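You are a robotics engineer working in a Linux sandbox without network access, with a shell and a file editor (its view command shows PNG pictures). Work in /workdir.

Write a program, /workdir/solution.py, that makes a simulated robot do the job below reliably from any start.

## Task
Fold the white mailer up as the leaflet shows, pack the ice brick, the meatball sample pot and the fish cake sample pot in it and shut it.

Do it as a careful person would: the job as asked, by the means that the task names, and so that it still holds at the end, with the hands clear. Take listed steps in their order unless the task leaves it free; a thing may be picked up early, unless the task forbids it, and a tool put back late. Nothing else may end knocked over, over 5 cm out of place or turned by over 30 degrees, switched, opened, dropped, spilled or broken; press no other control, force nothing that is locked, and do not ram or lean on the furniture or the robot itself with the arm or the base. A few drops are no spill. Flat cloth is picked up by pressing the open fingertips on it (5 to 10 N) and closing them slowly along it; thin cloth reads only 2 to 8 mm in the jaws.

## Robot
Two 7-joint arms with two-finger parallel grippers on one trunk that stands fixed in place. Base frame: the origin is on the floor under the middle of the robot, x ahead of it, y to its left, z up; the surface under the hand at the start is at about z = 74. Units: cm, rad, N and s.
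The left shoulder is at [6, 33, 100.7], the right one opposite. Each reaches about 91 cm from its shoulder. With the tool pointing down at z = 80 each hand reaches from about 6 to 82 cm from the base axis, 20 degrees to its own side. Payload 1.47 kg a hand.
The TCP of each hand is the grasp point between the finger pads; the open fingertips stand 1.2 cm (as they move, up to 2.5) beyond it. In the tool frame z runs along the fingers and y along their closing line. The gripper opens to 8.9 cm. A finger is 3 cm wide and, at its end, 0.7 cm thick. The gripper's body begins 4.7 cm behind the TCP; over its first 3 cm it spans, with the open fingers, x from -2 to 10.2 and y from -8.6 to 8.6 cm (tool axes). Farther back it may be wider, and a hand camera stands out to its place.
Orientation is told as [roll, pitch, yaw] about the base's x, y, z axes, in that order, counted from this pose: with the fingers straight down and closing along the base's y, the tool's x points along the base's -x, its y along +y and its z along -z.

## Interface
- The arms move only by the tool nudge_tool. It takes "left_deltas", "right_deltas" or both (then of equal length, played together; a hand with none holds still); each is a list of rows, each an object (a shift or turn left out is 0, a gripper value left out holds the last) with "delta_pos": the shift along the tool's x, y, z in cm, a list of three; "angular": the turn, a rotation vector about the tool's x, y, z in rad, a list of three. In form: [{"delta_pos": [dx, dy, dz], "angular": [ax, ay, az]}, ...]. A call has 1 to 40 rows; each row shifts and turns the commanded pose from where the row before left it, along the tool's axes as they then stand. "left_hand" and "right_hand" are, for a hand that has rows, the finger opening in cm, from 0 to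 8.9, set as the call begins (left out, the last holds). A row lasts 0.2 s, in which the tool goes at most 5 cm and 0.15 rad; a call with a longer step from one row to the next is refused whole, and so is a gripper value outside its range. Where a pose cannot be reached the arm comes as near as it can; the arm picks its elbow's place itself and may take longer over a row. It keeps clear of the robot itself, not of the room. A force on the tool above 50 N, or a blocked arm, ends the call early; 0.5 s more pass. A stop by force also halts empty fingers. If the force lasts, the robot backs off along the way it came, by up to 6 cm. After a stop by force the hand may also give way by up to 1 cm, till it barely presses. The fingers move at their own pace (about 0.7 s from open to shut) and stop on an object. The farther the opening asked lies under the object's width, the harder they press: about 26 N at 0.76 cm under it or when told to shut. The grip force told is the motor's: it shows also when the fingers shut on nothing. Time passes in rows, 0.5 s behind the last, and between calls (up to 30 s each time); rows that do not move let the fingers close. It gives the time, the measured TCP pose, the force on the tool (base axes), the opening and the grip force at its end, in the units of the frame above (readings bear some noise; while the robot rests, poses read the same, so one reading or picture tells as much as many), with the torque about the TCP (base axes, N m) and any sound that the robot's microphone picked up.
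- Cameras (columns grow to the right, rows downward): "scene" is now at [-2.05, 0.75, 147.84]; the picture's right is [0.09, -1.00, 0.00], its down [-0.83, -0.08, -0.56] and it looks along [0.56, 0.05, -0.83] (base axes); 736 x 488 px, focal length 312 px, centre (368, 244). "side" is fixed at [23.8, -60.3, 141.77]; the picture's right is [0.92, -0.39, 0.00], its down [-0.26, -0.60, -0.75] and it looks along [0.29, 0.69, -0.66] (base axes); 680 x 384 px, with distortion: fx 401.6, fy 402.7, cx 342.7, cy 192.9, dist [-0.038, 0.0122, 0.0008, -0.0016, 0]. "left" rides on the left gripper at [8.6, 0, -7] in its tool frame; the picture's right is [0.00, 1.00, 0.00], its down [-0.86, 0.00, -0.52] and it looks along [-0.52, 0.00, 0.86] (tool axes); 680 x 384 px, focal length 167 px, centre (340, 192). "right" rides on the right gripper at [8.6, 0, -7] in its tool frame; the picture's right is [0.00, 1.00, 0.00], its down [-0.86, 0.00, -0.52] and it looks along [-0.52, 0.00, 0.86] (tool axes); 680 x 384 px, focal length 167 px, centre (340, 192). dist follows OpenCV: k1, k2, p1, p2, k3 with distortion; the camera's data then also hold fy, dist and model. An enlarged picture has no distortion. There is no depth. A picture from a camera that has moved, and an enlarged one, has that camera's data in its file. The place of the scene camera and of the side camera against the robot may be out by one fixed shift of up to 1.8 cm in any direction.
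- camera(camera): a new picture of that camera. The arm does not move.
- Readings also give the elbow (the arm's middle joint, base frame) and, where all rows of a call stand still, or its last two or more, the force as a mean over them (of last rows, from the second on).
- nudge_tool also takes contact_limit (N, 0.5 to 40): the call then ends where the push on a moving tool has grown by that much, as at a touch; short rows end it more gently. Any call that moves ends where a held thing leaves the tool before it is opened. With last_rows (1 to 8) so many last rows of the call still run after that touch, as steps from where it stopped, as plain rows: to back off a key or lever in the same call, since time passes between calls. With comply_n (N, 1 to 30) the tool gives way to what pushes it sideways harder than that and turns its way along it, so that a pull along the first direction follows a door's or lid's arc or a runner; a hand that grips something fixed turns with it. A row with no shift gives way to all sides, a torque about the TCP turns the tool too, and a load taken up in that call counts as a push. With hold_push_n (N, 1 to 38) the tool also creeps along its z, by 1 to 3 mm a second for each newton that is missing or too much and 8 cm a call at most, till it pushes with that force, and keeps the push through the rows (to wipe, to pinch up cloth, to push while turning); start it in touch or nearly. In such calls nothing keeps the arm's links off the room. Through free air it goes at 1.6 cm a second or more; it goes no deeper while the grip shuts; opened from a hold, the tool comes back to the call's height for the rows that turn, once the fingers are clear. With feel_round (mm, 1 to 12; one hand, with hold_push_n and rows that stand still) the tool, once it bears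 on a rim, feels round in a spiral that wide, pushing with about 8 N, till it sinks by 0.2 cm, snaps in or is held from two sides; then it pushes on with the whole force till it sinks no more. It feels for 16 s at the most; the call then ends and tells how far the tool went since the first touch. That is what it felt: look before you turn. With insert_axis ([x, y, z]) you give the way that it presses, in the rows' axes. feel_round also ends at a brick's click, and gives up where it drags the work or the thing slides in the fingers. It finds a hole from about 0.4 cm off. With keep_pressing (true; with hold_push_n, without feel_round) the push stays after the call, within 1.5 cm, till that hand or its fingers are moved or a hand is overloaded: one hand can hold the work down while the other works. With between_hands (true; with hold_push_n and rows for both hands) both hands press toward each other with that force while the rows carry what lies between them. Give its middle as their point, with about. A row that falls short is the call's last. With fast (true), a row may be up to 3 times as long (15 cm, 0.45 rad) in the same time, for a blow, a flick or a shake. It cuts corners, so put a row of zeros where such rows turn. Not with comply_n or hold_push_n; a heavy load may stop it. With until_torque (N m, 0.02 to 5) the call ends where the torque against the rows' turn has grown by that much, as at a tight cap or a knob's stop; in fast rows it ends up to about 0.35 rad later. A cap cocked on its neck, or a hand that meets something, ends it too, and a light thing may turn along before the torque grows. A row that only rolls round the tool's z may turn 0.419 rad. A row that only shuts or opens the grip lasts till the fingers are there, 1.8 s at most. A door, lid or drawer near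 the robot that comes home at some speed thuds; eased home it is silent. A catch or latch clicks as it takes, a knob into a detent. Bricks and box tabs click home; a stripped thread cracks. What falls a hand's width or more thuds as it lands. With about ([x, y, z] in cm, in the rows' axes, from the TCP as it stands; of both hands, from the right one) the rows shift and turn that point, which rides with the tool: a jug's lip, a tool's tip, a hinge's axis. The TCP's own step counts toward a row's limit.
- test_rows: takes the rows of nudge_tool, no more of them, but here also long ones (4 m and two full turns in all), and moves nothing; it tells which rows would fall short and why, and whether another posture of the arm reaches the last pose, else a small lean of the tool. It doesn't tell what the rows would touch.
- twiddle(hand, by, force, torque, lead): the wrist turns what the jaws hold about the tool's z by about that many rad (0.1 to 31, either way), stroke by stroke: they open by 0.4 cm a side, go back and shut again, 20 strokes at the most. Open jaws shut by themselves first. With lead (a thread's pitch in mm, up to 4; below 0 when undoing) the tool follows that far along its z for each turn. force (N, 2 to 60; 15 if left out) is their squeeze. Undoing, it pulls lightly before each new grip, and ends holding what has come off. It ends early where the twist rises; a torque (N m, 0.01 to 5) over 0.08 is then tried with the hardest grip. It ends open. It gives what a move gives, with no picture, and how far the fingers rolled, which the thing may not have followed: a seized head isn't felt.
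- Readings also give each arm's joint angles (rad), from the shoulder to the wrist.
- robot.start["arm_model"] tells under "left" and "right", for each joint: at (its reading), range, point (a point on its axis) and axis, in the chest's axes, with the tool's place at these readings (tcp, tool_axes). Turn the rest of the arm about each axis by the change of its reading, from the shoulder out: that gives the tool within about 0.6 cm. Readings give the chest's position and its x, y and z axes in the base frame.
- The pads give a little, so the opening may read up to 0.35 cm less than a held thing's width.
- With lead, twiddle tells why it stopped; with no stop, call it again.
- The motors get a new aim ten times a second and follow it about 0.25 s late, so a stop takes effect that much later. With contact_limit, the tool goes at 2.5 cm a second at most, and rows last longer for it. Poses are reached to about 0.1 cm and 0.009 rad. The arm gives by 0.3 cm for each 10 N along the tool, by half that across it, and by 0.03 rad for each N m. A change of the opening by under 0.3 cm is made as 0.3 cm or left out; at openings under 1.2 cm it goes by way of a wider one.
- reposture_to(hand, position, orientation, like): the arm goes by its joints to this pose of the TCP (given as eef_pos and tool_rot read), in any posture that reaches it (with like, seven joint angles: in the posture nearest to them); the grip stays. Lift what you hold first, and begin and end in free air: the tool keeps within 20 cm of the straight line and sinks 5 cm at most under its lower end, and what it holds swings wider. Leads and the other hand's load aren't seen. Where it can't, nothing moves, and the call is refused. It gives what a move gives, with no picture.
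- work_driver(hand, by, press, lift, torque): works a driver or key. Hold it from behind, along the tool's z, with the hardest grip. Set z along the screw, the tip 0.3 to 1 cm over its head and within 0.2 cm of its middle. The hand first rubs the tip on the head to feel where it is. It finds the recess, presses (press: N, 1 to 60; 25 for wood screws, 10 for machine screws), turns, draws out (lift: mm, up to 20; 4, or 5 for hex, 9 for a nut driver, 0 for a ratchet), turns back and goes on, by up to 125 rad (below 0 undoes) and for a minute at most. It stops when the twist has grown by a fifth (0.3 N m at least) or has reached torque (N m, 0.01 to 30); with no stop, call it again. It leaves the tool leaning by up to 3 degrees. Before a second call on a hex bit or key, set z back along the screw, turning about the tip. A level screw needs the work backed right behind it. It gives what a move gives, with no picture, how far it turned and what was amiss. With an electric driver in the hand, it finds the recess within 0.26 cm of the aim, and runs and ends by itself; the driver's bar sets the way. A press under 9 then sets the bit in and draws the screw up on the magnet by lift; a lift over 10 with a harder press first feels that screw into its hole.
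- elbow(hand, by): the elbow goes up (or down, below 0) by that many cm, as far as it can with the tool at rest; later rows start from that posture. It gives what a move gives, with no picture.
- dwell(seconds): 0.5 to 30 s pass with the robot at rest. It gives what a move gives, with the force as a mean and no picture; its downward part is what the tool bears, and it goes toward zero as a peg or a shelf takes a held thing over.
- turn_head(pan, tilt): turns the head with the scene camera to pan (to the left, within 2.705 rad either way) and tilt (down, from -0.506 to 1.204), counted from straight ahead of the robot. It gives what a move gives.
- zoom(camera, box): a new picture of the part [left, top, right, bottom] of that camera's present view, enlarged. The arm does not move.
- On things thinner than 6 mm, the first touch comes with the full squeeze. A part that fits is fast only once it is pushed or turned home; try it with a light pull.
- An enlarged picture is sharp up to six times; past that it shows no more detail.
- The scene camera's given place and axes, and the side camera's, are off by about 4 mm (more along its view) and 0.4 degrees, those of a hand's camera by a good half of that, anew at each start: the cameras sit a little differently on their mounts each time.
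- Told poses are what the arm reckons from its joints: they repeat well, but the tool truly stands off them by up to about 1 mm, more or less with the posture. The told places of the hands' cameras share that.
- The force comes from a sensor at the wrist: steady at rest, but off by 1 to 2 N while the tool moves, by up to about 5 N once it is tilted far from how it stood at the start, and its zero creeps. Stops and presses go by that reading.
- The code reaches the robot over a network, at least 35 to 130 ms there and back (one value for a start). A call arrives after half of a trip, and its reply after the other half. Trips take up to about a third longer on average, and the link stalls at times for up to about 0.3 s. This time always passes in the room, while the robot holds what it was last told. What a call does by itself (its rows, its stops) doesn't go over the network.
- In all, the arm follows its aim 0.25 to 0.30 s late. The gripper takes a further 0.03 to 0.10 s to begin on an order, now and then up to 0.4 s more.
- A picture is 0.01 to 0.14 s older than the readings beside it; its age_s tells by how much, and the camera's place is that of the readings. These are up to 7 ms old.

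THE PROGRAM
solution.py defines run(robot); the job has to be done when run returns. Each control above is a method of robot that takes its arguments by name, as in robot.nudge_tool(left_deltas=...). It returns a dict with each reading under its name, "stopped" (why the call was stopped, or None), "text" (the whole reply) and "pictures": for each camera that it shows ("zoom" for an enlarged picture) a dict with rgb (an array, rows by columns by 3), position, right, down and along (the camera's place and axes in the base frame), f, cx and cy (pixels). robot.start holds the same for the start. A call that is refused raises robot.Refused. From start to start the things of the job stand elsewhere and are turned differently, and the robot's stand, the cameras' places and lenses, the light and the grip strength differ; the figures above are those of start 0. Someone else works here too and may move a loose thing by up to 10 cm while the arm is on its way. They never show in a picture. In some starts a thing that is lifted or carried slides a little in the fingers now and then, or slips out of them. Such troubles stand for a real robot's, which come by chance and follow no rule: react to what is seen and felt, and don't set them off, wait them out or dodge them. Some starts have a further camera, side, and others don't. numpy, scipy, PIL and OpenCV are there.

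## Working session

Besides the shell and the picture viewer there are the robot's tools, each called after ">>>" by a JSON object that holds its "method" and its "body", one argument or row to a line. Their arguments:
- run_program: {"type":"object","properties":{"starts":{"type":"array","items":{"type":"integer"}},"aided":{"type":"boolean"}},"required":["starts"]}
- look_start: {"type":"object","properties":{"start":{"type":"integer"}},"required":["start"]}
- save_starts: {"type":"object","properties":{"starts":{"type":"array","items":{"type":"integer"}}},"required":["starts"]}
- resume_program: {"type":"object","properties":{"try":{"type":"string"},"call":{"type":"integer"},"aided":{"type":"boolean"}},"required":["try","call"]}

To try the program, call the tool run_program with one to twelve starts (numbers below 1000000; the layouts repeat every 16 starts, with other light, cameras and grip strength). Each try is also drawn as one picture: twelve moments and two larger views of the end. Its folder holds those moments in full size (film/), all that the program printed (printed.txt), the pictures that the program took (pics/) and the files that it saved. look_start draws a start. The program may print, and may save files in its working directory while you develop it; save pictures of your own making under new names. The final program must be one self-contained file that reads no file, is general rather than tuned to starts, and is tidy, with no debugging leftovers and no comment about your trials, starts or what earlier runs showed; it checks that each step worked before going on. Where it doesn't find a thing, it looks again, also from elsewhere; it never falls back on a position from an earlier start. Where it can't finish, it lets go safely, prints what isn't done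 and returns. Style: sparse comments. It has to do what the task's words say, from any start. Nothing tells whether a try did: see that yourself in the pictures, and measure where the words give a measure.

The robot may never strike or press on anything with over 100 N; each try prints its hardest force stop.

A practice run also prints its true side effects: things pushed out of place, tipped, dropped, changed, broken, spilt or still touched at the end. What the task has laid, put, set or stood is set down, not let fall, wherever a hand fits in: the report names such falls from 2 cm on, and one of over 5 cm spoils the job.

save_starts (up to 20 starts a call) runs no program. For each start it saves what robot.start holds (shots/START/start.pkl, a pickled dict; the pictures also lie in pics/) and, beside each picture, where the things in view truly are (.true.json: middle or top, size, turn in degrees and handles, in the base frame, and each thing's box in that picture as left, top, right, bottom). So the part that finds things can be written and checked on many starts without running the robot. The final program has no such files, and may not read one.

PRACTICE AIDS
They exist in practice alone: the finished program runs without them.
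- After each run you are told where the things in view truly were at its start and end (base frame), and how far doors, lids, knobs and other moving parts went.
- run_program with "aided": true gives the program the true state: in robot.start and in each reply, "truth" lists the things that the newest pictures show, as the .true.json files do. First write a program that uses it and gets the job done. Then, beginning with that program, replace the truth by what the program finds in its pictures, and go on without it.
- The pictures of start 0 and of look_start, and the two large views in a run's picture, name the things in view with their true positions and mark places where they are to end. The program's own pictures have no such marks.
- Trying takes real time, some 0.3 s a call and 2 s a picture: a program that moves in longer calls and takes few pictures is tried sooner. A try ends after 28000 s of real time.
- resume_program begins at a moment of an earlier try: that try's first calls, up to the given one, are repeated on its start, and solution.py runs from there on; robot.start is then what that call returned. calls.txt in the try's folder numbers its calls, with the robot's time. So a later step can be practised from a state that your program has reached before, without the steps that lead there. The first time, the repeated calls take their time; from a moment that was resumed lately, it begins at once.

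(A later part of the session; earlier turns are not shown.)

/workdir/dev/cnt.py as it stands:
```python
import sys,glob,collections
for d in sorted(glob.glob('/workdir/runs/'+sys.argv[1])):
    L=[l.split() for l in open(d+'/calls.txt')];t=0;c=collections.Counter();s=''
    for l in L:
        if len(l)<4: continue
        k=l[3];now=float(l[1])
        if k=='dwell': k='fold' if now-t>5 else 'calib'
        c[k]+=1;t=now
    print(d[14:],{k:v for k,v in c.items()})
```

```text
truly, parts that move: white mailer left front ear turns from 90 (shut) to 0 (open) degrees: -0 at the start, -0.3 to 155.1 on the way, 89.4 at the end; white mailer left inner wall turns from 90 (shut) to 0 (open) degrees: -0 at the start, -0 to 108.9 on the way, 89.7 at the end; white mailer left wall top turns from 90 (shut) to 0 (open) degrees: -0 at the start, -0 to 99.2 on the way, 89.5 at the end; white mailer left outer wall turns from 90 (shut) to 0 (open) degrees: -0 at the start, -0 to 90.5 on the way, 89.5 at the end; white mailer back wall turns from 90 (shut) to 0 (open) degrees: -0 at the start, -0 to 147.4 on the way, 91.4 at the end; white mailer lid turns from 90 (shut) to 0 (open) degrees: -0 at the start, -0.5 to 91.2 on the way, 91.2 at the end; white mailer right back ear turns from 90 (shut) to 0 (open) degrees: 0 at the start, -27.1 to 157 on the way, 89.4 at the end; white mailer right lid wing turns from 90 (shut) to 0 (open) degrees: 0 at the start, 0 to 156.8 on the way, 93.1 at the end
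The mailer is folded, packed and shut.

start 6011: the program ran to its end; ended at 860 s after 500 calls; force stops 0; side effects: none; picture: runs/102_start6011/film.png
truly, at the start (base frame, cm): white mailer middle [47.3, 11.0, 74.1], turned 169.0 degrees; ice brick middle [43.9, -25.9, 75.0], turned 10.0 degrees; white mailer inside top [47.2, 10.6, 74.3], turned 169.0 degrees; meatball sample pot middle [41.8, 29.3, 75.1], turned -6.0 degrees; fish cake sample pot middle [37.8, 40.1, 75.1], turned -57.0 degrees; white mailer lid middle [44.4, -4.2, 74.1], turned to -0.0 degrees (shut 90.0, open 0.0); white mailer tuck flap middle [43.0, -11.4, 74.1], turned to -0.0 degrees (shut 90.0, open 0.0); white mailer left lid wing middle [54.3, -6.2, 74.1], turned to 0.0 degrees (shut 90.0, open 0.0); white mailer back wall middle [45.8, 3.3, 74.1], turned to -0.0 degrees (shut 90.0, open 0.0); white mailer right lid wing middle [34.4, -2.4, 74.1], turned to 0.0 degrees (shut 90.0, open 0.0); white mailer left back ear middle [56.9, 1.4, 74.1], turned to 0.0 degrees (shut 90.0, open 0.0); white mailer right back ear middle [34.8, 5.5, 74.1], turned to 0.0 degrees (shut 90.0, open 0.0); white mailer left outer wall middle [59.1, 8.7, 74.1], turned to -0.0 degrees (shut 90.0, open 0.0); white mailer left wall top middle [62.0, 8.2, 74.1], turned to -0.0 degrees (shut 90.0, open 0.0); white mailer right outer wall middle [35.5, 13.2, 74.1], turned to -0.0 degrees (shut 90.0, open 0.0); white mailer left inner wall middle [64.8, 7.6, 74.1], turned to -0.0 degrees (shut 90.0, open 0.0)
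truly, at the end (base frame, cm): white mailer middle [45.0, 0.6, 74.1], turned 89.0 degrees; ice brick middle [44.5, -3.4, 75.3], turned 89.0 degrees; white mailer inside top [44.6, 0.6, 74.3], turned 89.0 degrees; meatball sample pot middle [42.6, 2.6, 75.4], turned -9.0 degrees; fish cake sample pot middle [46.7, 5.0, 75.4], turned -58.0 degrees; white mailer right wall top middle [45.2, 9.6, 79.5], turned to 88.1 degrees (shut 90.0, open 0.0); white mailer left wall top middle [44.8, -8.4, 79.4], turned to 94.7 degrees (shut 90.0, open 0.0); white mailer right back ear middle [42.3, 9.7, 76.6], turned to 89.4 degrees (shut 90.0, open 0.0); white mailer right outer wall middle [45.2, 10.0, 76.8], turned to 89.5 degrees (shut 90.0, open 0.0); white mailer right inner wall middle [45.2, 9.2, 76.9], turned to 91.1 degrees (shut 90.0, open 0.0); white mailer right lid wing middle [45.1, 8.8, 77.3], turned to 88.8 degrees (shut 90.0, open 0.0); white mailer left outer wall middle [44.8, -8.8, 76.8], turned to 89.5 degrees (shut 90.0, open 0.0); white mailer left back ear middle [42.0, -8.4, 76.6], turned to 89.5 degrees (shut 90.0, open 0.0); white mailer right front ear middle [48.1, 9.6, 76.7], turned to 89.4 degrees (shut 90.0, open 0.0); white mailer left inner wall middle [44.8, -8.0, 76.8], turned to 84.5 degrees (shut 90.0, open 0.0); white mailer left lid wing middle [44.8, -7.4, 77.3], turned to 95.0 degrees (shut 90.0, open 0.0)
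truly, parts that move: white mailer lid turns from 90 (shut) to 0 (open) degrees: -0 at the start, -0.3 to 91.2 on the way, 91.2 at the end; white mailer tuck flap turns from 90 (shut) to 0 (open) degrees: -0 at the start, -0.2 to 124.7 on the way, 88.3 at the end; white mailer left lid wing turns from 90 (shut) to 0 (open) degrees: 0 at the start, -0.7 to 159.7 on the way, 95 at the end; white mailer back wall turns from 90 (shut) to 0 (open) degrees: -0 at the start, -0.1 to 148 on the way, 91.4 at the end; white mailer right lid wing turns from 90 (shut) to 0 (open) degrees: 0 at the start, 0 to 148.1 on the way, 88.8 at the end; white mailer left back ear turns from 90 (shut) to 0 (open) degrees: 0 at the start, -27.8 to 156.8 on the way, 89.5 at the end; white mailer right back ear turns from 90 (shut) to 0 (open) degrees: 0 at the start, -27.8 to 157.6 on the way, 89.4 at the end; white mailer left outer wall turns from 90 (shut) to 0 (open) degrees: -0 at the start, -0 to 90.5 on the way, 89.5 at the end
The mailer is folded, packed and shut.
```

```bash
cd /workdir && python3 dev/ends.py 'runs/102_*' ; python3 dev/cnt.py 'runs/102_*'; cat dev/ends.py; for d in runs/102_*; do echo $d; cat $d/printed.txt; done
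```

```text
import sys,glob
from PIL import Image,ImageDraw
ds=sorted(glob.glob('/workdir/runs/'+sys.argv[1]));T=[]
for d in ds:
    fs=sorted(glob.glob(d+'/pics/*_zoom.png'),key=lambda s:int(s.split('/')[-1].split('_')[0]))[-3:]
    row=Image.new('RGB',(520,146))
    for i,f in enumerate(fs[:2]):
        im=Image.open(f);im.thumbnail((260,146));row.paste(im,(260*i,0))
    ImageDraw.Draw(row).text((2,2),d.split('/')[-1],fill='yellow');T.append(row)
o=Image.new('RGB',(520*3,146*((len(T)+2)//3)))
for i,t in enumerate(T):o.paste(t,(520*(i%3),146*(i//3)))
o.save('/tmp/a.png')
runs/102_start6000
The mailer is folded, packed and shut.
runs/102_start6001
The mailer is folded, packed and shut.
runs/102_start6002
The mailer is folded, packed and shut.
runs/102_start6003
The mailer is folded, packed and shut.
runs/102_start6004
The mailer is folded, packed and shut.
runs/102_start6005
The mailer is folded, packed and shut.
runs/102_start6006
The mailer is folded, packed and shut.
runs/102_start6007
The mailer is folded, packed and shut.
runs/102_start6008
The mailer is folded, packed and shut.
runs/102_start6009
The mailer is folded, packed and shut.
runs/102_start6010
The mailer is folded, packed and shut.
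runs/102_start6011
The mailer is folded, packed and shut.Traceback (most recent call last):
    fh = fp.fileno()
         ^^^^^^^^^
AttributeError: '_idat' object has no attribute 'fileno'

During handling of the above exception, another exception occurred:

Traceback (most recent call last):
  File "/workdir/dev/ends.py", line 12, in <module>
    o.save('/tmp/a.png')
    ~~~~~~^^^^^^^^^^^^^^
ValueError: cannot write empty image
```

```bash
cd /workdir && python3 dev/ends.py '102_*' ; python3 dev/cnt.py '102_*'
```

```text
102_start6000 {'reposture_to': 18, 'camera': 8, 'zoom': 98, 'nudge_tool': 348, 'calib': 6, 'fold': 9}
102_start6001 {'reposture_to': 18, 'camera': 9, 'zoom': 98, 'nudge_tool': 359, 'calib': 6, 'fold': 9}
102_start6002 {'reposture_to': 18, 'camera': 9, 'zoom': 98, 'nudge_tool': 359, 'calib': 6, 'fold': 9}
102_start6003 {'reposture_to': 18, 'camera': 11, 'zoom': 98, 'nudge_tool': 372, 'calib': 6, 'fold': 9}
102_start6004 {'reposture_to': 16, 'camera': 11, 'zoom': 97, 'nudge_tool': 362, 'calib': 6, 'fold': 9}
102_start6005 {'reposture_to': 18, 'camera': 8, 'zoom': 98, 'nudge_tool': 350, 'calib': 6, 'fold': 9}
102_start6006 {'reposture_to': 18, 'camera': 9, 'zoom': 98, 'nudge_tool': 358, 'calib': 6, 'fold': 9}
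102_start6007 {'reposture_to': 18, 'camera': 9, 'zoom': 98, 'nudge_tool': 359, 'calib': 6, 'fold': 9}
102_start6008 {'reposture_to': 18, 'camera': 8, 'zoom': 98, 'nudge_tool': 347, 'calib': 6, 'fold': 9}
102_start6009 {'reposture_to': 18, 'camera': 10, 'zoom': 99, 'nudge_tool': 365, 'calib': 6, 'fold': 9}
102_start6010 {'reposture_to': 18, 'camera': 9, 'zoom': 98, 'nudge_tool': 371, 'calib': 6, 'fold': 9}
102_start6011 {'reposture_to': 16, 'camera': 11, 'zoom': 99, 'nudge_tool': 359, 'calib': 6, 'fold': 9}
```

View /tmp/a.png

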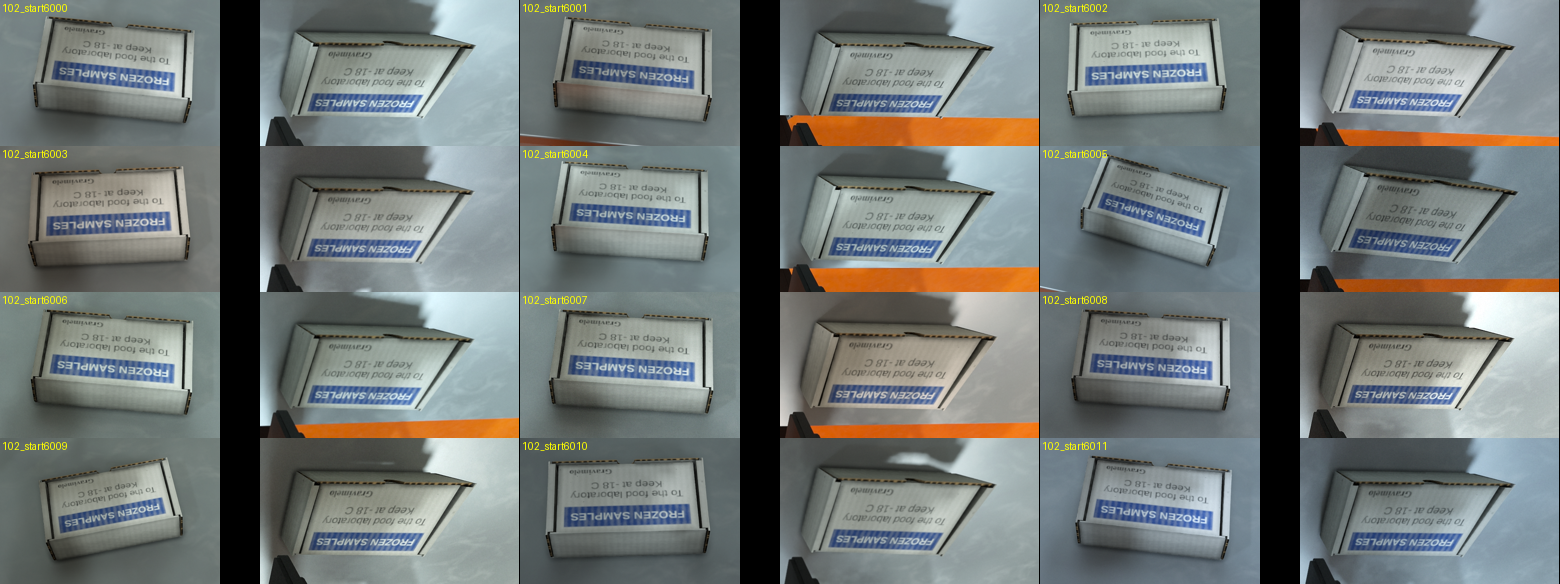

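>>> {"method": "run_program", "body": {
  "starts": [6012,6013,6014,6015,71208,71213,83527,90418,123459,250006,404041,777772]
}}

```text
start 6012: the program ran to its end; ended at 871 s after 493 calls; force stops 0; side effects: none; picture: runs/103_start6012/film.png
truly, at the start (base frame, cm): white mailer middle [44.2, 3.7, 74.1], turned -1.0 degrees; ice brick middle [48.2, -25.8, 75.0], turned -89.0 degrees; white mailer inside top [44.2, 4.1, 74.3], turned -1.0 degrees; meatball sample pot middle [48.3, 36.9, 75.1], turned -32.0 degrees; fish cake sample pot middle [33.8, 36.5, 75.1], turned 129.0 degrees; white mailer tuck flap middle [44.4, 26.4, 74.1], turned to -0.0 degrees (shut 90.0, open 0.0); white mailer lid middle [44.3, 19.1, 74.1], turned to -0.0 degrees (shut 90.0, open 0.0); white mailer left lid wing middle [34.2, 19.3, 74.1], turned to 0.0 degrees (shut 90.0, open 0.0); white mailer right front ear middle [55.3, -4.1, 74.1], turned to -0.0 degrees (shut 90.0, open 0.0); white mailer right lid wing middle [54.5, 19.1, 74.1], turned to 0.0 degrees (shut 90.0, open 0.0); white mailer front wall middle [44.1, -4.1, 74.1], turned to 0.0 degrees (shut 90.0, open 0.0); white mailer back wall middle [44.2, 11.5, 74.1], turned to -0.0 degrees (shut 90.0, open 0.0); white mailer right outer wall middle [56.2, 3.5, 74.1], turned to -0.0 degrees (shut 90.0, open 0.0); white mailer right wall top middle [59.1, 3.5, 74.1], turned to -0.0 degrees (shut 90.0, open 0.0); white mailer left back ear middle [33.0, 11.5, 74.1], turned to 0.0 degrees (shut 90.0, open 0.0); white mailer right inner wall middle [62.0, 3.5, 74.1], turned to -0.0 degrees (shut 90.0, open 0.0)
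truly, at the end (base frame, cm): white mailer middle [46.4, 0.0, 74.1], turned 88.0 degrees; ice brick middle [45.9, -4.1, 75.3], turned -92.0 degrees; white mailer inside top [46.0, 0.1, 74.3], turned 88.0 degrees; meatball sample pot middle [43.8, 2.0, 75.4], turned -33.0 degrees; fish cake sample pot middle [47.8, 4.2, 75.4], turned 127.0 degrees; white mailer left wall top middle [46.1, -9.0, 79.4], turned to 91.2 degrees (shut 90.0, open 0.0); white mailer right wall top middle [46.7, 9.1, 79.5], turned to 88.5 degrees (shut 90.0, open 0.0); white mailer right back ear middle [43.9, 9.2, 76.6], turned to 89.4 degrees (shut 90.0, open 0.0); white mailer left back ear middle [43.3, -8.9, 76.6], turned to 89.4 degrees (shut 90.0, open 0.0); white mailer left outer wall middle [46.1, -9.3, 76.8], turned to 89.5 degrees (shut 90.0, open 0.0); white mailer right outer wall middle [46.8, 9.4, 76.8], turned to 89.5 degrees (shut 90.0, open 0.0); white mailer right inner wall middle [46.7, 8.7, 76.9], turned to 90.7 degrees (shut 90.0, open 0.0); white mailer left inner wall middle [46.2, -8.6, 76.9], turned to 88.1 degrees (shut 90.0, open 0.0); white mailer right lid wing middle [46.7, 8.2, 77.3], turned to 90.8 degrees (shut 90.0, open 0.0); white mailer left lid wing middle [46.1, -8.0, 77.3], turned to 94.3 degrees (shut 90.0, open 0.0); white mailer left front ear middle [49.1, -9.1, 76.7], turned to 89.4 degrees (shut 90.0, open 0.0)
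truly, parts that move: white mailer tuck flap turns from 90 (shut) to 0 (open) degrees: -0 at the start, -0 to 124 on the way, 88.3 at the end; white mailer lid turns from 90 (shut) to 0 (open) degrees: -0 at the start, -0.6 to 91.2 on the way, 91.2 at the end; white mailer left lid wing turns from 90 (shut) to 0 (open) degrees: 0 at the start, -0.3 to 158.7 on the way, 94.3 at the end; white mailer right front ear turns from 90 (shut) to 0 (open) degrees: -0 at the start, -0.3 to 158 on the way, 89.4 at the end; white mailer right lid wing turns from 90 (shut) to 0 (open) degrees: 0 at the start, 0 to 153.3 on the way, 90.8 at the end; white mailer front wall turns from 90 (shut) to 0 (open) degrees: 0 at the start, 0 to 132.3 on the way, 89 at the end; white mailer back wall turns from 90 (shut) to 0 (open) degrees: -0 at the start, -0 to 146.6 on the way, 91.4 at the end; white mailer right outer wall turns from 90 (shut) to 0 (open) degrees: -0 at the start, -0 to 90.6 on the way, 89.5 at the end
The mailer is folded, packed and shut.

start 6013: the program ran to its end; ended at 862 s after 490 calls; force stops 0; side effects: none; picture: runs/103_start6013/film.png
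truly, at the start (base frame, cm): white mailer middle [57.7, -10.3, 74.1], turned -21.0 degrees; ice brick middle [58.3, -39.4, 75.0], turned 16.0 degrees; white mailer inside top [57.8, -9.9, 74.3], turned -21.0 degrees; meatball sample pot middle [46.0, 18.8, 75.1], turned -147.0 degrees; fish cake sample pot middle [55.9, 20.4, 75.1], turned -178.0 degrees; white mailer left lid wing middle [53.7, 7.8, 74.1], turned to 0.0 degrees (shut 90.0, open 0.0); white mailer left back ear middle [49.8, 0.8, 74.1], turned to 0.0 degrees (shut 90.0, open 0.0); white mailer left front ear middle [44.5, -13.6, 74.1], turned to -0.0 degrees (shut 90.0, open 0.0); white mailer left inner wall middle [40.9, -4.0, 74.1], turned to -0.0 degrees (shut 90.0, open 0.0); white mailer left wall top middle [43.6, -5.1, 74.1], turned to -0.0 degrees (shut 90.0, open 0.0); white mailer left outer wall middle [46.4, -6.1, 74.1], turned to -0.0 degrees (shut 90.0, open 0.0); white mailer lid middle [63.1, 4.1, 74.1], turned to -0.0 degrees (shut 90.0, open 0.0); white mailer front wall middle [54.9, -17.6, 74.1], turned to 0.0 degrees (shut 90.0, open 0.0); white mailer tuck flap middle [65.6, 11.0, 74.1], turned to -0.0 degrees (shut 90.0, open 0.0); white mailer back wall middle [60.4, -3.0, 74.1], turned to -0.0 degrees (shut 90.0, open 0.0); white mailer right front ear middle [65.5, -21.4, 74.1], turned to -0.0 degrees (shut 90.0, open 0.0)
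truly, at the end (base frame, cm): white mailer middle [48.8, 0.2, 74.1], turned 88.0 degrees; ice brick middle [48.2, -4.2, 75.3], turned 88.0 degrees; white mailer inside top [48.4, 0.2, 74.3], turned 88.0 degrees; meatball sample pot middle [46.2, 2.3, 75.4], turned -105.0 degrees; fish cake sample pot middle [50.2, 4.4, 75.4], turned -179.0 degrees; white mailer right wall top middle [49.2, 9.2, 79.5], turned to 88.8 degrees (shut 90.0, open 0.0); white mailer left wall top middle [48.4, -8.8, 79.4], turned to 92.7 degrees (shut 90.0, open 0.0); white mailer right back ear middle [46.3, 9.4, 76.6], turned to 89.4 degrees (shut 90.0, open 0.0); white mailer right outer wall middle [49.2, 9.6, 76.8], turned to 89.5 degrees (shut 90.0, open 0.0); white mailer left back ear middle [45.5, -8.7, 76.6], turned to 89.4 degrees (shut 90.0, open 0.0); white mailer left outer wall middle [48.4, -9.1, 76.8], turned to 89.5 degrees (shut 90.0, open 0.0); white mailer right inner wall middle [49.2, 8.9, 76.9], turned to 90.4 degrees (shut 90.0, open 0.0); white mailer right lid wing middle [49.1, 8.4, 77.3], turned to 90.6 degrees (shut 90.0, open 0.0); white mailer left inner wall middle [48.4, -8.4, 76.8], turned to 86.5 degrees (shut 90.0, open 0.0); white mailer left lid wing middle [48.4, -7.7, 77.3], turned to 97.9 degrees (shut 90.0, open 0.0); white mailer left front ear middle [51.4, -8.9, 76.7], turned to 89.4 degrees (shut 90.0, open 0.0)
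truly, parts that move: white mailer left lid wing turns from 90 (shut) to 0 (open) degrees: 0 at the start, -0.4 to 164.7 on the way, 97.9 at the end; white mailer left back ear turns from 90 (shut) to 0 (open) degrees: 0 at the start, -21 to 160 on the way, 89.4 at the end; white mailer left front ear turns from 90 (shut) to 0 (open) degrees: -0 at the start, -0 to 154.2 on the way, 89.4 at the end; white mailer left inner wall turns from 90 (shut) to 0 (open) degrees: -0 at the start, -0 to 108.3 on the way, 86.5 at the end; white mailer left wall top turns from 90 (shut) to 0 (open) degrees: -0 at the start, -0 to 98.7 on the way, 92.7 at the end; white mailer left outer wall turns from 90 (shut) to 0 (open) degrees: -0 at the start, -0 to 90.5 on the way, 89.5 at the end; white mailer lid turns from 90 (shut) to 0 (open) degrees: -0 at the start, -0.5 to 91.2 on the way, 91.2 at the end; white mailer front wall turns from 90 (shut) to 0 (open) degrees: 0 at the start, 0 to 129.7 on the way, 89 at the end
The mailer is folded, packed and shut.

start 6014: the program ran to its end; ended at 869 s after 511 calls; force stops 0; side effects: none; picture: runs/103_start6014/film.png
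truly, at the start (base frame, cm): white mailer middle [41.3, 1.4, 74.1], turned -90.0 degrees; ice brick middle [39.2, -34.6, 75.0], turned 115.0 degrees; white mailer inside top [41.7, 1.4, 74.3], turned -90.0 degrees; meatball sample pot middle [49.0, 31.0, 75.1], turned 112.0 degrees; fish cake sample pot middle [29.5, 22.3, 75.1], turned -35.0 degrees; white mailer left inner wall middle [41.3, 19.3, 74.1], turned to -0.0 degrees (shut 90.0, open 0.0); white mailer left wall top middle [41.3, 16.4, 74.1], turned to -0.0 degrees (shut 90.0, open 0.0); white mailer left outer wall middle [41.3, 13.4, 74.1], turned to -0.0 degrees (shut 90.0, open 0.0); white mailer right wall top middle [41.3, -13.6, 74.1], turned to -0.0 degrees (shut 90.0, open 0.0); white mailer left back ear middle [49.0, 12.6, 74.1], turned to 0.0 degrees (shut 90.0, open 0.0); white mailer right outer wall middle [41.3, -10.6, 74.1], turned to -0.0 degrees (shut 90.0, open 0.0); white mailer right inner wall middle [41.3, -16.5, 74.1], turned to 0.0 degrees (shut 90.0, open 0.0); white mailer right back ear middle [48.9, -9.8, 74.1], turned to 0.0 degrees (shut 90.0, open 0.0); white mailer left front ear middle [33.7, 12.6, 74.1], turned to -0.0 degrees (shut 90.0, open 0.0); white mailer right front ear middle [33.6, -9.8, 74.1], turned to -0.0 degrees (shut 90.0, open 0.0); white mailer right lid wing middle [56.8, -8.7, 74.1], turned to 0.0 degrees (shut 90.0, open 0.0)
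truly, at the end (base frame, cm): white mailer middle [46.5, 0.1, 74.1], turned 89.0 degrees; ice brick middle [45.7, -4.4, 75.3], turned 89.0 degrees; white mailer inside top [46.1, 0.1, 74.3], turned 89.0 degrees; meatball sample pot middle [44.0, 1.9, 75.4], turned 112.0 degrees; fish cake sample pot middle [48.0, 4.1, 75.4], turned -36.0 degrees; white mailer right wall top middle [46.7, 9.1, 79.5], turned to 88.0 degrees (shut 90.0, open 0.0); white mailer left wall top middle [46.2, -9.0, 79.5], turned to 89.6 degrees (shut 90.0, open 0.0); white mailer right back ear middle [43.9, 9.1, 76.6], turned to 89.4 degrees (shut 90.0, open 0.0); white mailer right outer wall middle [46.7, 9.4, 76.8], turned to 89.5 degrees (shut 90.0, open 0.0); white mailer left back ear middle [43.4, -8.9, 76.6], turned to 89.4 degrees (shut 90.0, open 0.0); white mailer left outer wall middle [46.2, -9.3, 76.8], turned to 89.5 degrees (shut 90.0, open 0.0); white mailer right inner wall middle [46.7, 8.7, 76.9], turned to 91.3 degrees (shut 90.0, open 0.0); white mailer left inner wall middle [46.3, -8.6, 76.9], turned to 89.6 degrees (shut 90.0, open 0.0); white mailer right lid wing middle [46.6, 8.1, 77.3], turned to 94.7 degrees (shut 90.0, open 0.0); white mailer left lid wing middle [46.2, -7.9, 77.3], turned to 95.5 degrees (shut 90.0, open 0.0); white mailer left front ear middle [49.2, -9.0, 76.7], turned to 89.4 degrees (shut 90.0, open 0.0)
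truly, parts that move: white mailer left inner wall turns from 90 (shut) to 0 (open) degrees: -0 at the start, -0 to 108.6 on the way, 89.6 at the end; white mailer left wall top turns from 90 (shut) to 0 (open) degrees: -0 at the start, -0 to 99.1 on the way, 89.6 at the end; white mailer left outer wall turns from 90 (shut) to 0 (open) degrees: -0 at the start, -0 to 90.5 on the way, 89.5 at the end; white mailer right wall top turns from 90 (shut) to 0 (open) degrees: -0 at the start, -0 to 99.3 on the way, 88 at the end; white mailer left back ear turns from 90 (shut) to 0 (open) degrees: 0 at the start, -22.6 to 155.8 on the way, 89.4 at the end; white mailer right outer wall turns from 90 (shut) to 0 (open) degrees: -0 at the start, -0 to 90.5 on the way, 89.5 at the end; white mailer right inner wall turns from 90 (shut) to 0 (open) degrees: 0 at the start, 0 to 109.2 on the way, 91.3 at the end; white mailer right back ear turns from 90 (shut) to 0 (open) degrees: 0 at the start, -22.6 to 159.5 on the way, 89.4 at the end
The mailer is folded, packed and shut.

start 6015: the program ran to its end; ended at 928 s after 530 calls; force stops 0; side effects: none; picture: runs/103_start6015/film.png
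truly, at the start (base frame, cm): white mailer middle [60.1, 4.2, 74.1], turned 62.0 degrees; ice brick middle [55.9, -28.0, 75.0], turned -68.0 degrees; white mailer inside top [59.7, 4.4, 74.3], turned 62.0 degrees; meatball sample pot middle [60.4, 32.4, 75.1], turned 102.0 degrees; fish cake sample pot middle [39.5, 31.6, 75.1], turned 82.0 degrees; white mailer left inner wall middle [51.6, -11.6, 74.1], turned to -0.0 degrees (shut 90.0, open 0.0); white mailer left wall top middle [53.0, -9.0, 74.1], turned to -0.0 degrees (shut 90.0, open 0.0); white mailer left back ear middle [48.0, -2.1, 74.1], turned to 0.0 degrees (shut 90.0, open 0.0); white mailer left outer wall middle [54.4, -6.4, 74.1], turned to -0.0 degrees (shut 90.0, open 0.0); white mailer left lid wing middle [41.6, 2.7, 74.1], turned to 0.0 degrees (shut 90.0, open 0.0); white mailer left front ear middle [61.5, -9.3, 74.1], turned to -0.0 degrees (shut 90.0, open 0.0); white mailer tuck flap middle [40.1, 15.0, 74.1], turned to -0.0 degrees (shut 90.0, open 0.0); white mailer back wall middle [53.2, 7.9, 74.1], turned to -0.0 degrees (shut 90.0, open 0.0); white mailer right lid wing middle [51.2, 20.5, 74.1], turned to 0.0 degrees (shut 90.0, open 0.0); white mailer lid middle [46.5, 11.5, 74.1], turned to -0.0 degrees (shut 90.0, open 0.0); white mailer front wall middle [66.9, 0.5, 74.1], turned to 0.0 degrees (shut 90.0, open 0.0)
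truly, at the end (base frame, cm): white mailer middle [46.8, 0.0, 74.1], turned 88.0 degrees; ice brick middle [46.2, -4.0, 75.3], turned -92.0 degrees; white mailer inside top [46.4, 0.1, 74.3], turned 88.0 degrees; meatball sample pot middle [44.3, 2.1, 75.4], turned 130.0 degrees; fish cake sample pot middle [48.5, 4.3, 75.4], turned 79.0 degrees; white mailer left wall top middle [46.5, -9.0, 79.4], turned to 92.1 degrees (shut 90.0, open 0.0); white mailer right wall top middle [47.2, 9.1, 79.5], turned to 89.3 degrees (shut 90.0, open 0.0); white mailer right back ear middle [44.3, 9.2, 76.6], turned to 89.4 degrees (shut 90.0, open 0.0); white mailer left back ear middle [43.6, -8.8, 76.6], turned to 89.4 degrees (shut 90.0, open 0.0); white mailer left outer wall middle [46.4, -9.3, 76.8], turned to 89.5 degrees (shut 90.0, open 0.0); white mailer right outer wall middle [47.2, 9.4, 76.8], turned to 89.5 degrees (shut 90.0, open 0.0); white mailer right inner wall middle [47.2, 8.7, 76.9], turned to 89.9 degrees (shut 90.0, open 0.0); white mailer left inner wall middle [46.5, -8.6, 76.9], turned to 87.1 degrees (shut 90.0, open 0.0); white mailer right lid wing middle [47.1, 8.2, 77.3], turned to 90.4 degrees (shut 90.0, open 0.0); white mailer left lid wing middle [46.4, -8.0, 77.3], turned to 95.0 degrees (shut 90.0, open 0.0); white mailer left front ear middle [49.4, -9.1, 76.7], turned to 89.4 degrees (shut 90.0, open 0.0)
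truly, parts that move: white mailer left inner wall turns from 90 (shut) to 0 (open) degrees: -0 at the start, -0 to 109.2 on the way, 87.1 at the end; white mailer left wall top turns from 90 (shut) to 0 (open) degrees: -0 at the start, -0 to 99 on the way, 92.1 at the end; white mailer left back ear turns from 90 (shut) to 0 (open) degrees: 0 at the start, -26.3 to 157.4 on the way, 89.4 at the end; white mailer left outer wall turns from 90 (shut) to 0 (open) degrees: -0 at the start, -0 to 90.5 on the way, 89.5 at the end; white mailer left lid wing turns from 90 (shut) to 0 (open) degrees: 0 at the start, -0.4 to 161.1 on the way, 95 at the end; white mailer left front ear turns from 90 (shut) to 0 (open) degrees: -0 at the start, -0 to 158 on the way, 89.4 at the end; white mailer tuck flap turns from 90 (shut) to 0 (open) degrees: -0 at the start, -0 to 123.6 on the way, 88.3 at the end; white mailer back wall turns from 90 (shut) to 0 (open) degrees: -0 at the start, -0 to 147.1 on the way, 91.4 at the end
The ice brick slipped out of the fingers.
The mailer is folded, packed and shut.

start 71208: the program ran to its end; ended at 859 s after 489 calls; force stops 0; side effects: none; picture: runs/103_start71208/film.png
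truly, at the start (base frame, cm): white mailer middle [51.5, 2.0, 74.1], turned 57.0 degrees; ice brick middle [62.5, -19.9, 75.0], turned -37.0 degrees; white mailer inside top [51.1, 2.2, 74.3], turned 57.0 degrees; meatball sample pot middle [67.2, 25.5, 75.1], turned 176.0 degrees; fish cake sample pot middle [41.1, 28.1, 75.1], turned 156.0 degrees; white mailer left inner wall middle [41.9, -13.1, 74.1], turned to 0.0 degrees (shut 90.0, open 0.0); white mailer left wall top middle [43.4, -10.7, 74.1], turned to -0.0 degrees (shut 90.0, open 0.0); white mailer left outer wall middle [45.0, -8.1, 74.1], turned to -0.0 degrees (shut 90.0, open 0.0); white mailer left front ear middle [51.9, -11.6, 74.1], turned to -0.0 degrees (shut 90.0, open 0.0); white mailer left back ear middle [39.0, -3.4, 74.1], turned to 0.0 degrees (shut 90.0, open 0.0); white mailer right lid wing middle [43.8, 18.8, 74.1], turned to 0.0 degrees (shut 90.0, open 0.0); white mailer front wall middle [58.0, -2.2, 74.1], turned to 0.0 degrees (shut 90.0, open 0.0); white mailer tuck flap middle [32.3, 14.2, 74.1], turned to -0.0 degrees (shut 90.0, open 0.0); white mailer left lid wing middle [33.0, 1.8, 74.1], turned to 0.0 degrees (shut 90.0, open 0.0); white mailer lid middle [38.4, 10.3, 74.1], turned to -0.0 degrees (shut 90.0, open 0.0); white mailer right back ear middle [51.0, 15.6, 74.1], turned to 0.0 degrees (shut 90.0, open 0.0)
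truly, at the end (base frame, cm): white mailer middle [46.5, -0.2, 74.1], turned 89.0 degrees; ice brick middle [46.0, -4.6, 75.3], turned -91.0 degrees; white mailer inside top [46.1, -0.2, 74.3], turned 89.0 degrees; meatball sample pot middle [44.1, 1.6, 75.4], turned -154.0 degrees; fish cake sample pot middle [48.1, 3.9, 75.4], turned 153.0 degrees; white mailer left wall top middle [46.4, -9.2, 79.4], turned to 94.7 degrees (shut 90.0, open 0.0); white mailer right wall top middle [46.7, 8.8, 79.5], turned to 87.3 degrees (shut 90.0, open 0.0); white mailer left back ear middle [43.5, -9.2, 76.6], turned to 89.5 degrees (shut 90.0, open 0.0); white mailer left outer wall middle [46.4, -9.6, 76.8], turned to 89.5 degrees (shut 90.0, open 0.0); white mailer right back ear middle [43.8, 8.8, 76.6], turned to 89.4 degrees (shut 90.0, open 0.0); white mailer right outer wall middle [46.7, 9.1, 76.8], turned to 89.5 degrees (shut 90.0, open 0.0); white mailer left inner wall middle [46.4, -8.8, 76.8], turned to 84.5 degrees (shut 90.0, open 0.0); white mailer left lid wing middle [46.4, -8.2, 77.3], turned to 95.5 degrees (shut 90.0, open 0.0); white mailer right inner wall middle [46.6, 8.4, 76.9], turned to 91.9 degrees (shut 90.0, open 0.0); white mailer right lid wing middle [46.6, 8.0, 77.3], turned to 90.5 degrees (shut 90.0, open 0.0); white mailer left front ear middle [49.4, -9.3, 76.7], turned to 89.4 degrees (shut 90.0, open 0.0)
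truly, parts that move: white mailer left inner wall turns from 90 (shut) to 0 (open) degrees: 0 at the start, 0 to 109.4 on the way, 84.5 at the end; white mailer left wall top turns from 90 (shut) to 0 (open) degrees: -0 at the start, -0 to 99.2 on the way, 94.7 at the end; white mailer left outer wall turns from 90 (shut) to 0 (open) degrees: -0 at the start, -0 to 90.5 on the way, 89.5 at the end; white mailer left front ear turns from 90 (shut) to 0 (open) degrees: -0 at the start, -0 to 157.4 on the way, 89.4 at the end; white mailer left back ear turns from 90 (shut) to 0 (open) degrees: 0 at the start, -23.8 to 154.8 on the way, 89.5 at the end; white mailer right lid wing turns from 90 (shut) to 0 (open) degrees: 0 at the start, 0 to 153.1 on the way, 90.5 at the end; white mailer front wall turns from 90 (shut) to 0 (open) degrees: 0 at the start, 0 to 129.8 on the way, 89 at the end; white mailer tuck flap turns from 90 (shut) to 0 (open) degrees: -0 at the start, -0 to 125 on the way, 88.3 at the end
The mailer is folded, packed and shut.

start 71213: the program ran to its end; ended at 868 s after 506 calls; force stops 0; side effects: none; picture: runs/103_start71213/film.png
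truly, at the start (base frame, cm): white mailer middle [57.7, -10.3, 74.1], turned -21.0 degrees; ice brick middle [58.3, -39.4, 75.0], turned 16.0 degrees; white mailer inside top [57.8, -9.9, 74.3], turned -21.0 degrees; meatball sample pot middle [46.0, 18.8, 75.1], turned -147.0 degrees; fish cake sample pot middle [55.9, 20.4, 75.1], turned -178.0 degrees; white mailer left front ear middle [44.5, -13.6, 74.1], turned to -0.0 degrees (shut 90.0, open 0.0); white mailer left lid wing middle [53.7, 7.8, 74.1], turned to 0.0 degrees (shut 90.0, open 0.0); white mailer front wall middle [54.9, -17.6, 74.1], turned to 0.0 degrees (shut 90.0, open 0.0); white mailer left back ear middle [49.8, 0.8, 74.1], turned to 0.0 degrees (shut 90.0, open 0.0); white mailer left outer wall middle [46.4, -6.1, 74.1], turned to -0.0 degrees (shut 90.0, open 0.0); white mailer left wall top middle [43.6, -5.1, 74.1], turned to -0.0 degrees (shut 90.0, open 0.0); white mailer left inner wall middle [40.9, -4.0, 74.1], turned to -0.0 degrees (shut 90.0, open 0.0); white mailer tuck flap middle [65.6, 11.0, 74.1], turned to -0.0 degrees (shut 90.0, open 0.0); white mailer lid middle [63.1, 4.1, 74.1], turned to -0.0 degrees (shut 90.0, open 0.0); white mailer back wall middle [60.4, -3.0, 74.1], turned to -0.0 degrees (shut 90.0, open 0.0); white mailer right front ear middle [65.5, -21.4, 74.1], turned to -0.0 degrees (shut 90.0, open 0.0)
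truly, at the end (base frame, cm): white mailer middle [48.8, 0.5, 74.1], turned 85.0 degrees; ice brick middle [47.9, -3.6, 75.3], turned 86.0 degrees; white mailer inside top [48.4, 0.6, 74.3], turned 85.0 degrees; meatball sample pot middle [46.5, 2.6, 75.4], turned -106.0 degrees; fish cake sample pot middle [50.5, 4.7, 75.4], turned 178.0 degrees; white mailer right wall top middle [49.6, 9.5, 79.5], turned to 87.8 degrees (shut 90.0, open 0.0); white mailer left wall top middle [48.1, -8.5, 79.5], turned to 88.1 degrees (shut 90.0, open 0.0); white mailer right back ear middle [46.8, 9.7, 76.6], turned to 89.4 degrees (shut 90.0, open 0.0); white mailer right outer wall middle [49.6, 9.8, 76.8], turned to 89.5 degrees (shut 90.0, open 0.0); white mailer left back ear middle [45.2, -8.2, 76.6], turned to 89.4 degrees (shut 90.0, open 0.0); white mailer left outer wall middle [48.0, -8.8, 76.8], turned to 89.5 degrees (shut 90.0, open 0.0); white mailer right inner wall middle [49.6, 9.1, 76.9], turned to 91.4 degrees (shut 90.0, open 0.0); white mailer right lid wing middle [49.5, 8.7, 77.3], turned to 90.8 degrees (shut 90.0, open 0.0); white mailer left inner wall middle [48.1, -8.1, 76.9], turned to 91.1 degrees (shut 90.0, open 0.0); white mailer left lid wing middle [48.1, -7.4, 77.3], turned to 97.1 degrees (shut 90.0, open 0.0); white mailer left front ear middle [51.0, -8.7, 76.7], turned to 89.4 degrees (shut 90.0, open 0.0)
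truly, parts that move: white mailer left front ear turns from 90 (shut) to 0 (open) degrees: -0 at the start, -0 to 154.7 on the way, 89.4 at the end; white mailer left lid wing turns from 90 (shut) to 0 (open) degrees: 0 at the start, -0.5 to 163.2 on the way, 97.1 at the end; white mailer front wall turns from 90 (shut) to 0 (open) degrees: 0 at the start, 0 to 130.1 on the way, 89 at the end; white mailer left back ear turns from 90 (shut) to 0 (open) degrees: 0 at the start, -19.6 to 156.5 on the way, 89.4 at the end; white mailer left outer wall turns from 90 (shut) to 0 (open) degrees: -0 at the start, -0 to 90.5 on the way, 89.5 at the end; white mailer left wall top turns from 90 (shut) to 0 (open) degrees: -0 at the start, -0 to 99 on the way, 88.1 at the end; white mailer left inner wall turns from 90 (shut) to 0 (open) degrees: -0 at the start, -0 to 108.8 on the way, 91.1 at the end; white mailer tuck flap turns from 90 (shut) to 0 (open) degrees: -0 at the start, -0.2 to 124.4 on the way, 88.3 at the end
The mailer is folded, packed and shut.

start 83527: the program ran to its end; ended at 950 s after 536 calls; force stops 0; side effects: none; picture: runs/103_start83527/film.png
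truly, at the start (base frame, cm): white mailer middle [55.6, 3.2, 74.1], turned -132.0 degrees; ice brick middle [56.5, -18.6, 75.0], turned 49.0 degrees; white mailer inside top [55.9, 2.9, 74.3], turned -132.0 degrees; meatball sample pot middle [38.1, 22.9, 75.1], turned -151.0 degrees; fish cake sample pot middle [46.5, 21.5, 75.1], turned -110.0 degrees; white mailer right inner wall middle [43.6, -10.1, 74.1], turned to 0.0 degrees (shut 90.0, open 0.0); white mailer right wall top middle [45.5, -7.9, 74.1], turned to -0.0 degrees (shut 90.0, open 0.0); white mailer right outer wall middle [47.6, -5.7, 74.1], turned to -0.0 degrees (shut 90.0, open 0.0); white mailer right back ear middle [53.8, -10.3, 74.1], turned to 0.0 degrees (shut 90.0, open 0.0); white mailer right front ear middle [42.4, 0.0, 74.1], turned to -0.0 degrees (shut 90.0, open 0.0); white mailer right lid wing middle [60.3, -14.7, 74.1], turned to 0.0 degrees (shut 90.0, open 0.0); white mailer left front ear middle [57.4, 16.7, 74.1], turned to -0.0 degrees (shut 90.0, open 0.0); white mailer back wall middle [61.4, -2.0, 74.1], turned to -0.0 degrees (shut 90.0, open 0.0); white mailer front wall middle [49.8, 8.4, 74.1], turned to 0.0 degrees (shut 90.0, open 0.0); white mailer lid middle [67.1, -7.2, 74.1], turned to -0.0 degrees (shut 90.0, open 0.0); white mailer left outer wall middle [63.6, 12.1, 74.1], turned to -0.0 degrees (shut 90.0, open 0.0)
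truly, at the end (base frame, cm): white mailer middle [45.9, -0.1, 74.1], turned 89.0 degrees; ice brick middle [45.3, -4.4, 75.3], turned 90.0 degrees; white mailer inside top [45.5, -0.1, 74.3], turned 89.0 degrees; meatball sample pot middle [43.4, 1.7, 75.4], turned -153.0 degrees; fish cake sample pot middle [47.3, 4.1, 75.4], turned -111.0 degrees; white mailer left wall top middle [45.8, -9.1, 79.4], turned to 94.7 degrees (shut 90.0, open 0.0); white mailer right wall top middle [46.0, 8.9, 79.5], turned to 88.9 degrees (shut 90.0, open 0.0); white mailer left back ear middle [43.0, -9.1, 76.6], turned to 89.5 degrees (shut 90.0, open 0.0); white mailer left outer wall middle [45.8, -9.4, 76.8], turned to 89.5 degrees (shut 90.0, open 0.0); white mailer right back ear middle [43.1, 8.9, 76.6], turned to 89.4 degrees (shut 90.0, open 0.0); white mailer right outer wall middle [46.0, 9.3, 76.8], turned to 89.5 degrees (shut 90.0, open 0.0); white mailer left inner wall middle [45.8, -8.7, 76.8], turned to 84.5 degrees (shut 90.0, open 0.0); white mailer right inner wall middle [46.0, 8.5, 76.9], turned to 90.3 degrees (shut 90.0, open 0.0); white mailer left lid wing middle [45.8, -8.2, 77.3], turned to 94.0 degrees (shut 90.0, open 0.0); white mailer right lid wing middle [45.9, 8.0, 77.3], turned to 92.8 degrees (shut 90.0, open 0.0); white mailer left front ear middle [48.8, -9.1, 76.7], turned to 89.4 degrees (shut 90.0, open 0.0)
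truly, parts that move: white mailer right inner wall turns from 90 (shut) to 0 (open) degrees: 0 at the start, 0 to 109.2 on the way, 90.3 at the end; white mailer right wall top turns from 90 (shut) to 0 (open) degrees: -0 at the start, -0 to 99.2 on the way, 88.9 at the end; white mailer right outer wall turns from 90 (shut) to 0 (open) degrees: -0 at the start, -0 to 90.5 on the way, 89.5 at the end; white mailer right back ear turns from 90 (shut) to 0 (open) degrees: 0 at the start, -25.1 to 159.3 on the way, 89.4 at the end; white mailer right front ear turns from 90 (shut) to 0 (open) degrees: -0 at the start, -0 to 156.1 on the way, 89.4 at the end; white mailer right lid wing turns from 90 (shut) to 0 (open) degrees: 0 at the start, 0 to 156.2 on the way, 92.8 at the end; white mailer left front ear turns from 90 (shut) to 0 (open) degrees: -0 at the start, -0.1 to 157.4 on the way, 89.4 at the end; white mailer back wall turns from 90 (shut) to 0 (open) degrees: -0 at the start, -0.1 to 146.8 on the way, 91.4 at the end
The meatball sample pot slipped out of the fingers.
The meatball sample pot slipped out of the fingers.
The mailer is folded, packed and shut.

start 90418: the program ran to its end; ended at 890 s after 508 calls; force stops 0; side effects: none; picture: runs/103_start90418/film.png
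truly, at the start (base frame, cm): white mailer middle [58.2, 0.5, 74.1], turned -33.0 degrees; ice brick middle [46.6, -21.0, 75.0], turned -139.0 degrees; white mailer inside top [58.5, 0.8, 74.3], turned -33.0 degrees; meatball sample pot middle [57.6, 32.4, 75.1], turned 135.0 degrees; fish cake sample pot middle [39.6, 27.7, 75.1], turned -141.0 degrees; white mailer left lid wing middle [58.3, 19.0, 74.1], turned to 0.0 degrees (shut 90.0, open 0.0); white mailer front wall middle [54.0, -6.0, 74.1], turned to 0.0 degrees (shut 90.0, open 0.0); white mailer left front ear middle [44.7, 0.2, 74.1], turned to -0.0 degrees (shut 90.0, open 0.0); white mailer left back ear middle [53.1, 13.0, 74.1], turned to 0.0 degrees (shut 90.0, open 0.0); white mailer tuck flap middle [70.8, 19.4, 74.1], turned to -0.0 degrees (shut 90.0, open 0.0); white mailer right front ear middle [63.4, -12.1, 74.1], turned to -0.0 degrees (shut 90.0, open 0.0); white mailer lid middle [66.8, 13.4, 74.1], turned to -0.0 degrees (shut 90.0, open 0.0); white mailer left inner wall middle [43.3, 10.3, 74.1], turned to -0.0 degrees (shut 90.0, open 0.0); white mailer left outer wall middle [48.2, 7.1, 74.1], turned to -0.0 degrees (shut 90.0, open 0.0); white mailer left wall top middle [45.7, 8.7, 74.1], turned to -0.0 degrees (shut 90.0, open 0.0); white mailer back wall middle [62.6, 7.0, 74.1], turned to -0.0 degrees (shut 90.0, open 0.0)
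truly, at the end (base frame, cm): white mailer middle [46.2, -0.1, 74.1], turned 89.0 degrees; ice brick middle [45.7, -4.4, 75.3], turned -90.0 degrees; white mailer inside top [45.8, -0.1, 74.3], turned 89.0 degrees; meatball sample pot middle [43.6, 1.7, 75.4], turned 165.0 degrees; fish cake sample pot middle [47.6, 4.0, 75.4], turned -142.0 degrees; white mailer left wall top middle [46.0, -9.1, 79.4], turned to 94.5 degrees (shut 90.0, open 0.0); white mailer right wall top middle [46.4, 9.0, 79.5], turned to 88.6 degrees (shut 90.0, open 0.0); white mailer left back ear middle [43.2, -9.0, 76.6], turned to 89.5 degrees (shut 90.0, open 0.0); white mailer left outer wall middle [46.0, -9.4, 76.8], turned to 89.5 degrees (shut 90.0, open 0.0); white mailer right back ear middle [43.6, 9.0, 76.6], turned to 89.4 degrees (shut 90.0, open 0.0); white mailer right outer wall middle [46.4, 9.3, 76.8], turned to 89.5 degrees (shut 90.0, open 0.0); white mailer left inner wall middle [46.0, -8.7, 76.8], turned to 84.7 degrees (shut 90.0, open 0.0); white mailer right inner wall middle [46.4, 8.6, 76.9], turned to 90.6 degrees (shut 90.0, open 0.0); white mailer left lid wing middle [46.0, -8.0, 77.3], turned to 96.9 degrees (shut 90.0, open 0.0); white mailer right lid wing middle [46.4, 8.1, 77.3], turned to 92.4 degrees (shut 90.0, open 0.0); white mailer left front ear middle [49.0, -9.1, 76.7], turned to 89.4 degrees (shut 90.0, open 0.0)
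truly, parts that move: white mailer left lid wing turns from 90 (shut) to 0 (open) degrees: 0 at the start, -0.6 to 163 on the way, 96.9 at the end; white mailer front wall turns from 90 (shut) to 0 (open) degrees: 0 at the start, 0 to 129.6 on the way, 89 at the end; white mailer left front ear turns from 90 (shut) to 0 (open) degrees: -0 at the start, -0 to 153.5 on the way, 89.4 at the end; white mailer left back ear turns from 90 (shut) to 0 (open) degrees: 0 at the start, -22.8 to 158.8 on the way, 89.5 at the end; white mailer tuck flap turns from 90 (shut) to 0 (open) degrees: -0 at the start, -0 to 126 on the way, 88.3 at the end; white mailer right front ear turns from 90 (shut) to 0 (open) degrees: -0 at the start, -0.1 to 156.5 on the way, 89.4 at the end; white mailer lid turns from 90 (shut) to 0 (open) degrees: -0 at the start, -0.3 to 91.2 on the way, 91.2 at the end; white mailer left inner wall turns from 90 (shut) to 0 (open) degrees: -0 at the start, -0 to 108.6 on the way, 84.7 at the end
The ice brick slipped out of the fingers.
The mailer is folded, packed and shut.

start 123459: the program ran to its end; ended at 908 s after 509 calls; force stops 0; side effects: none; picture: runs/103_start123459/film.png
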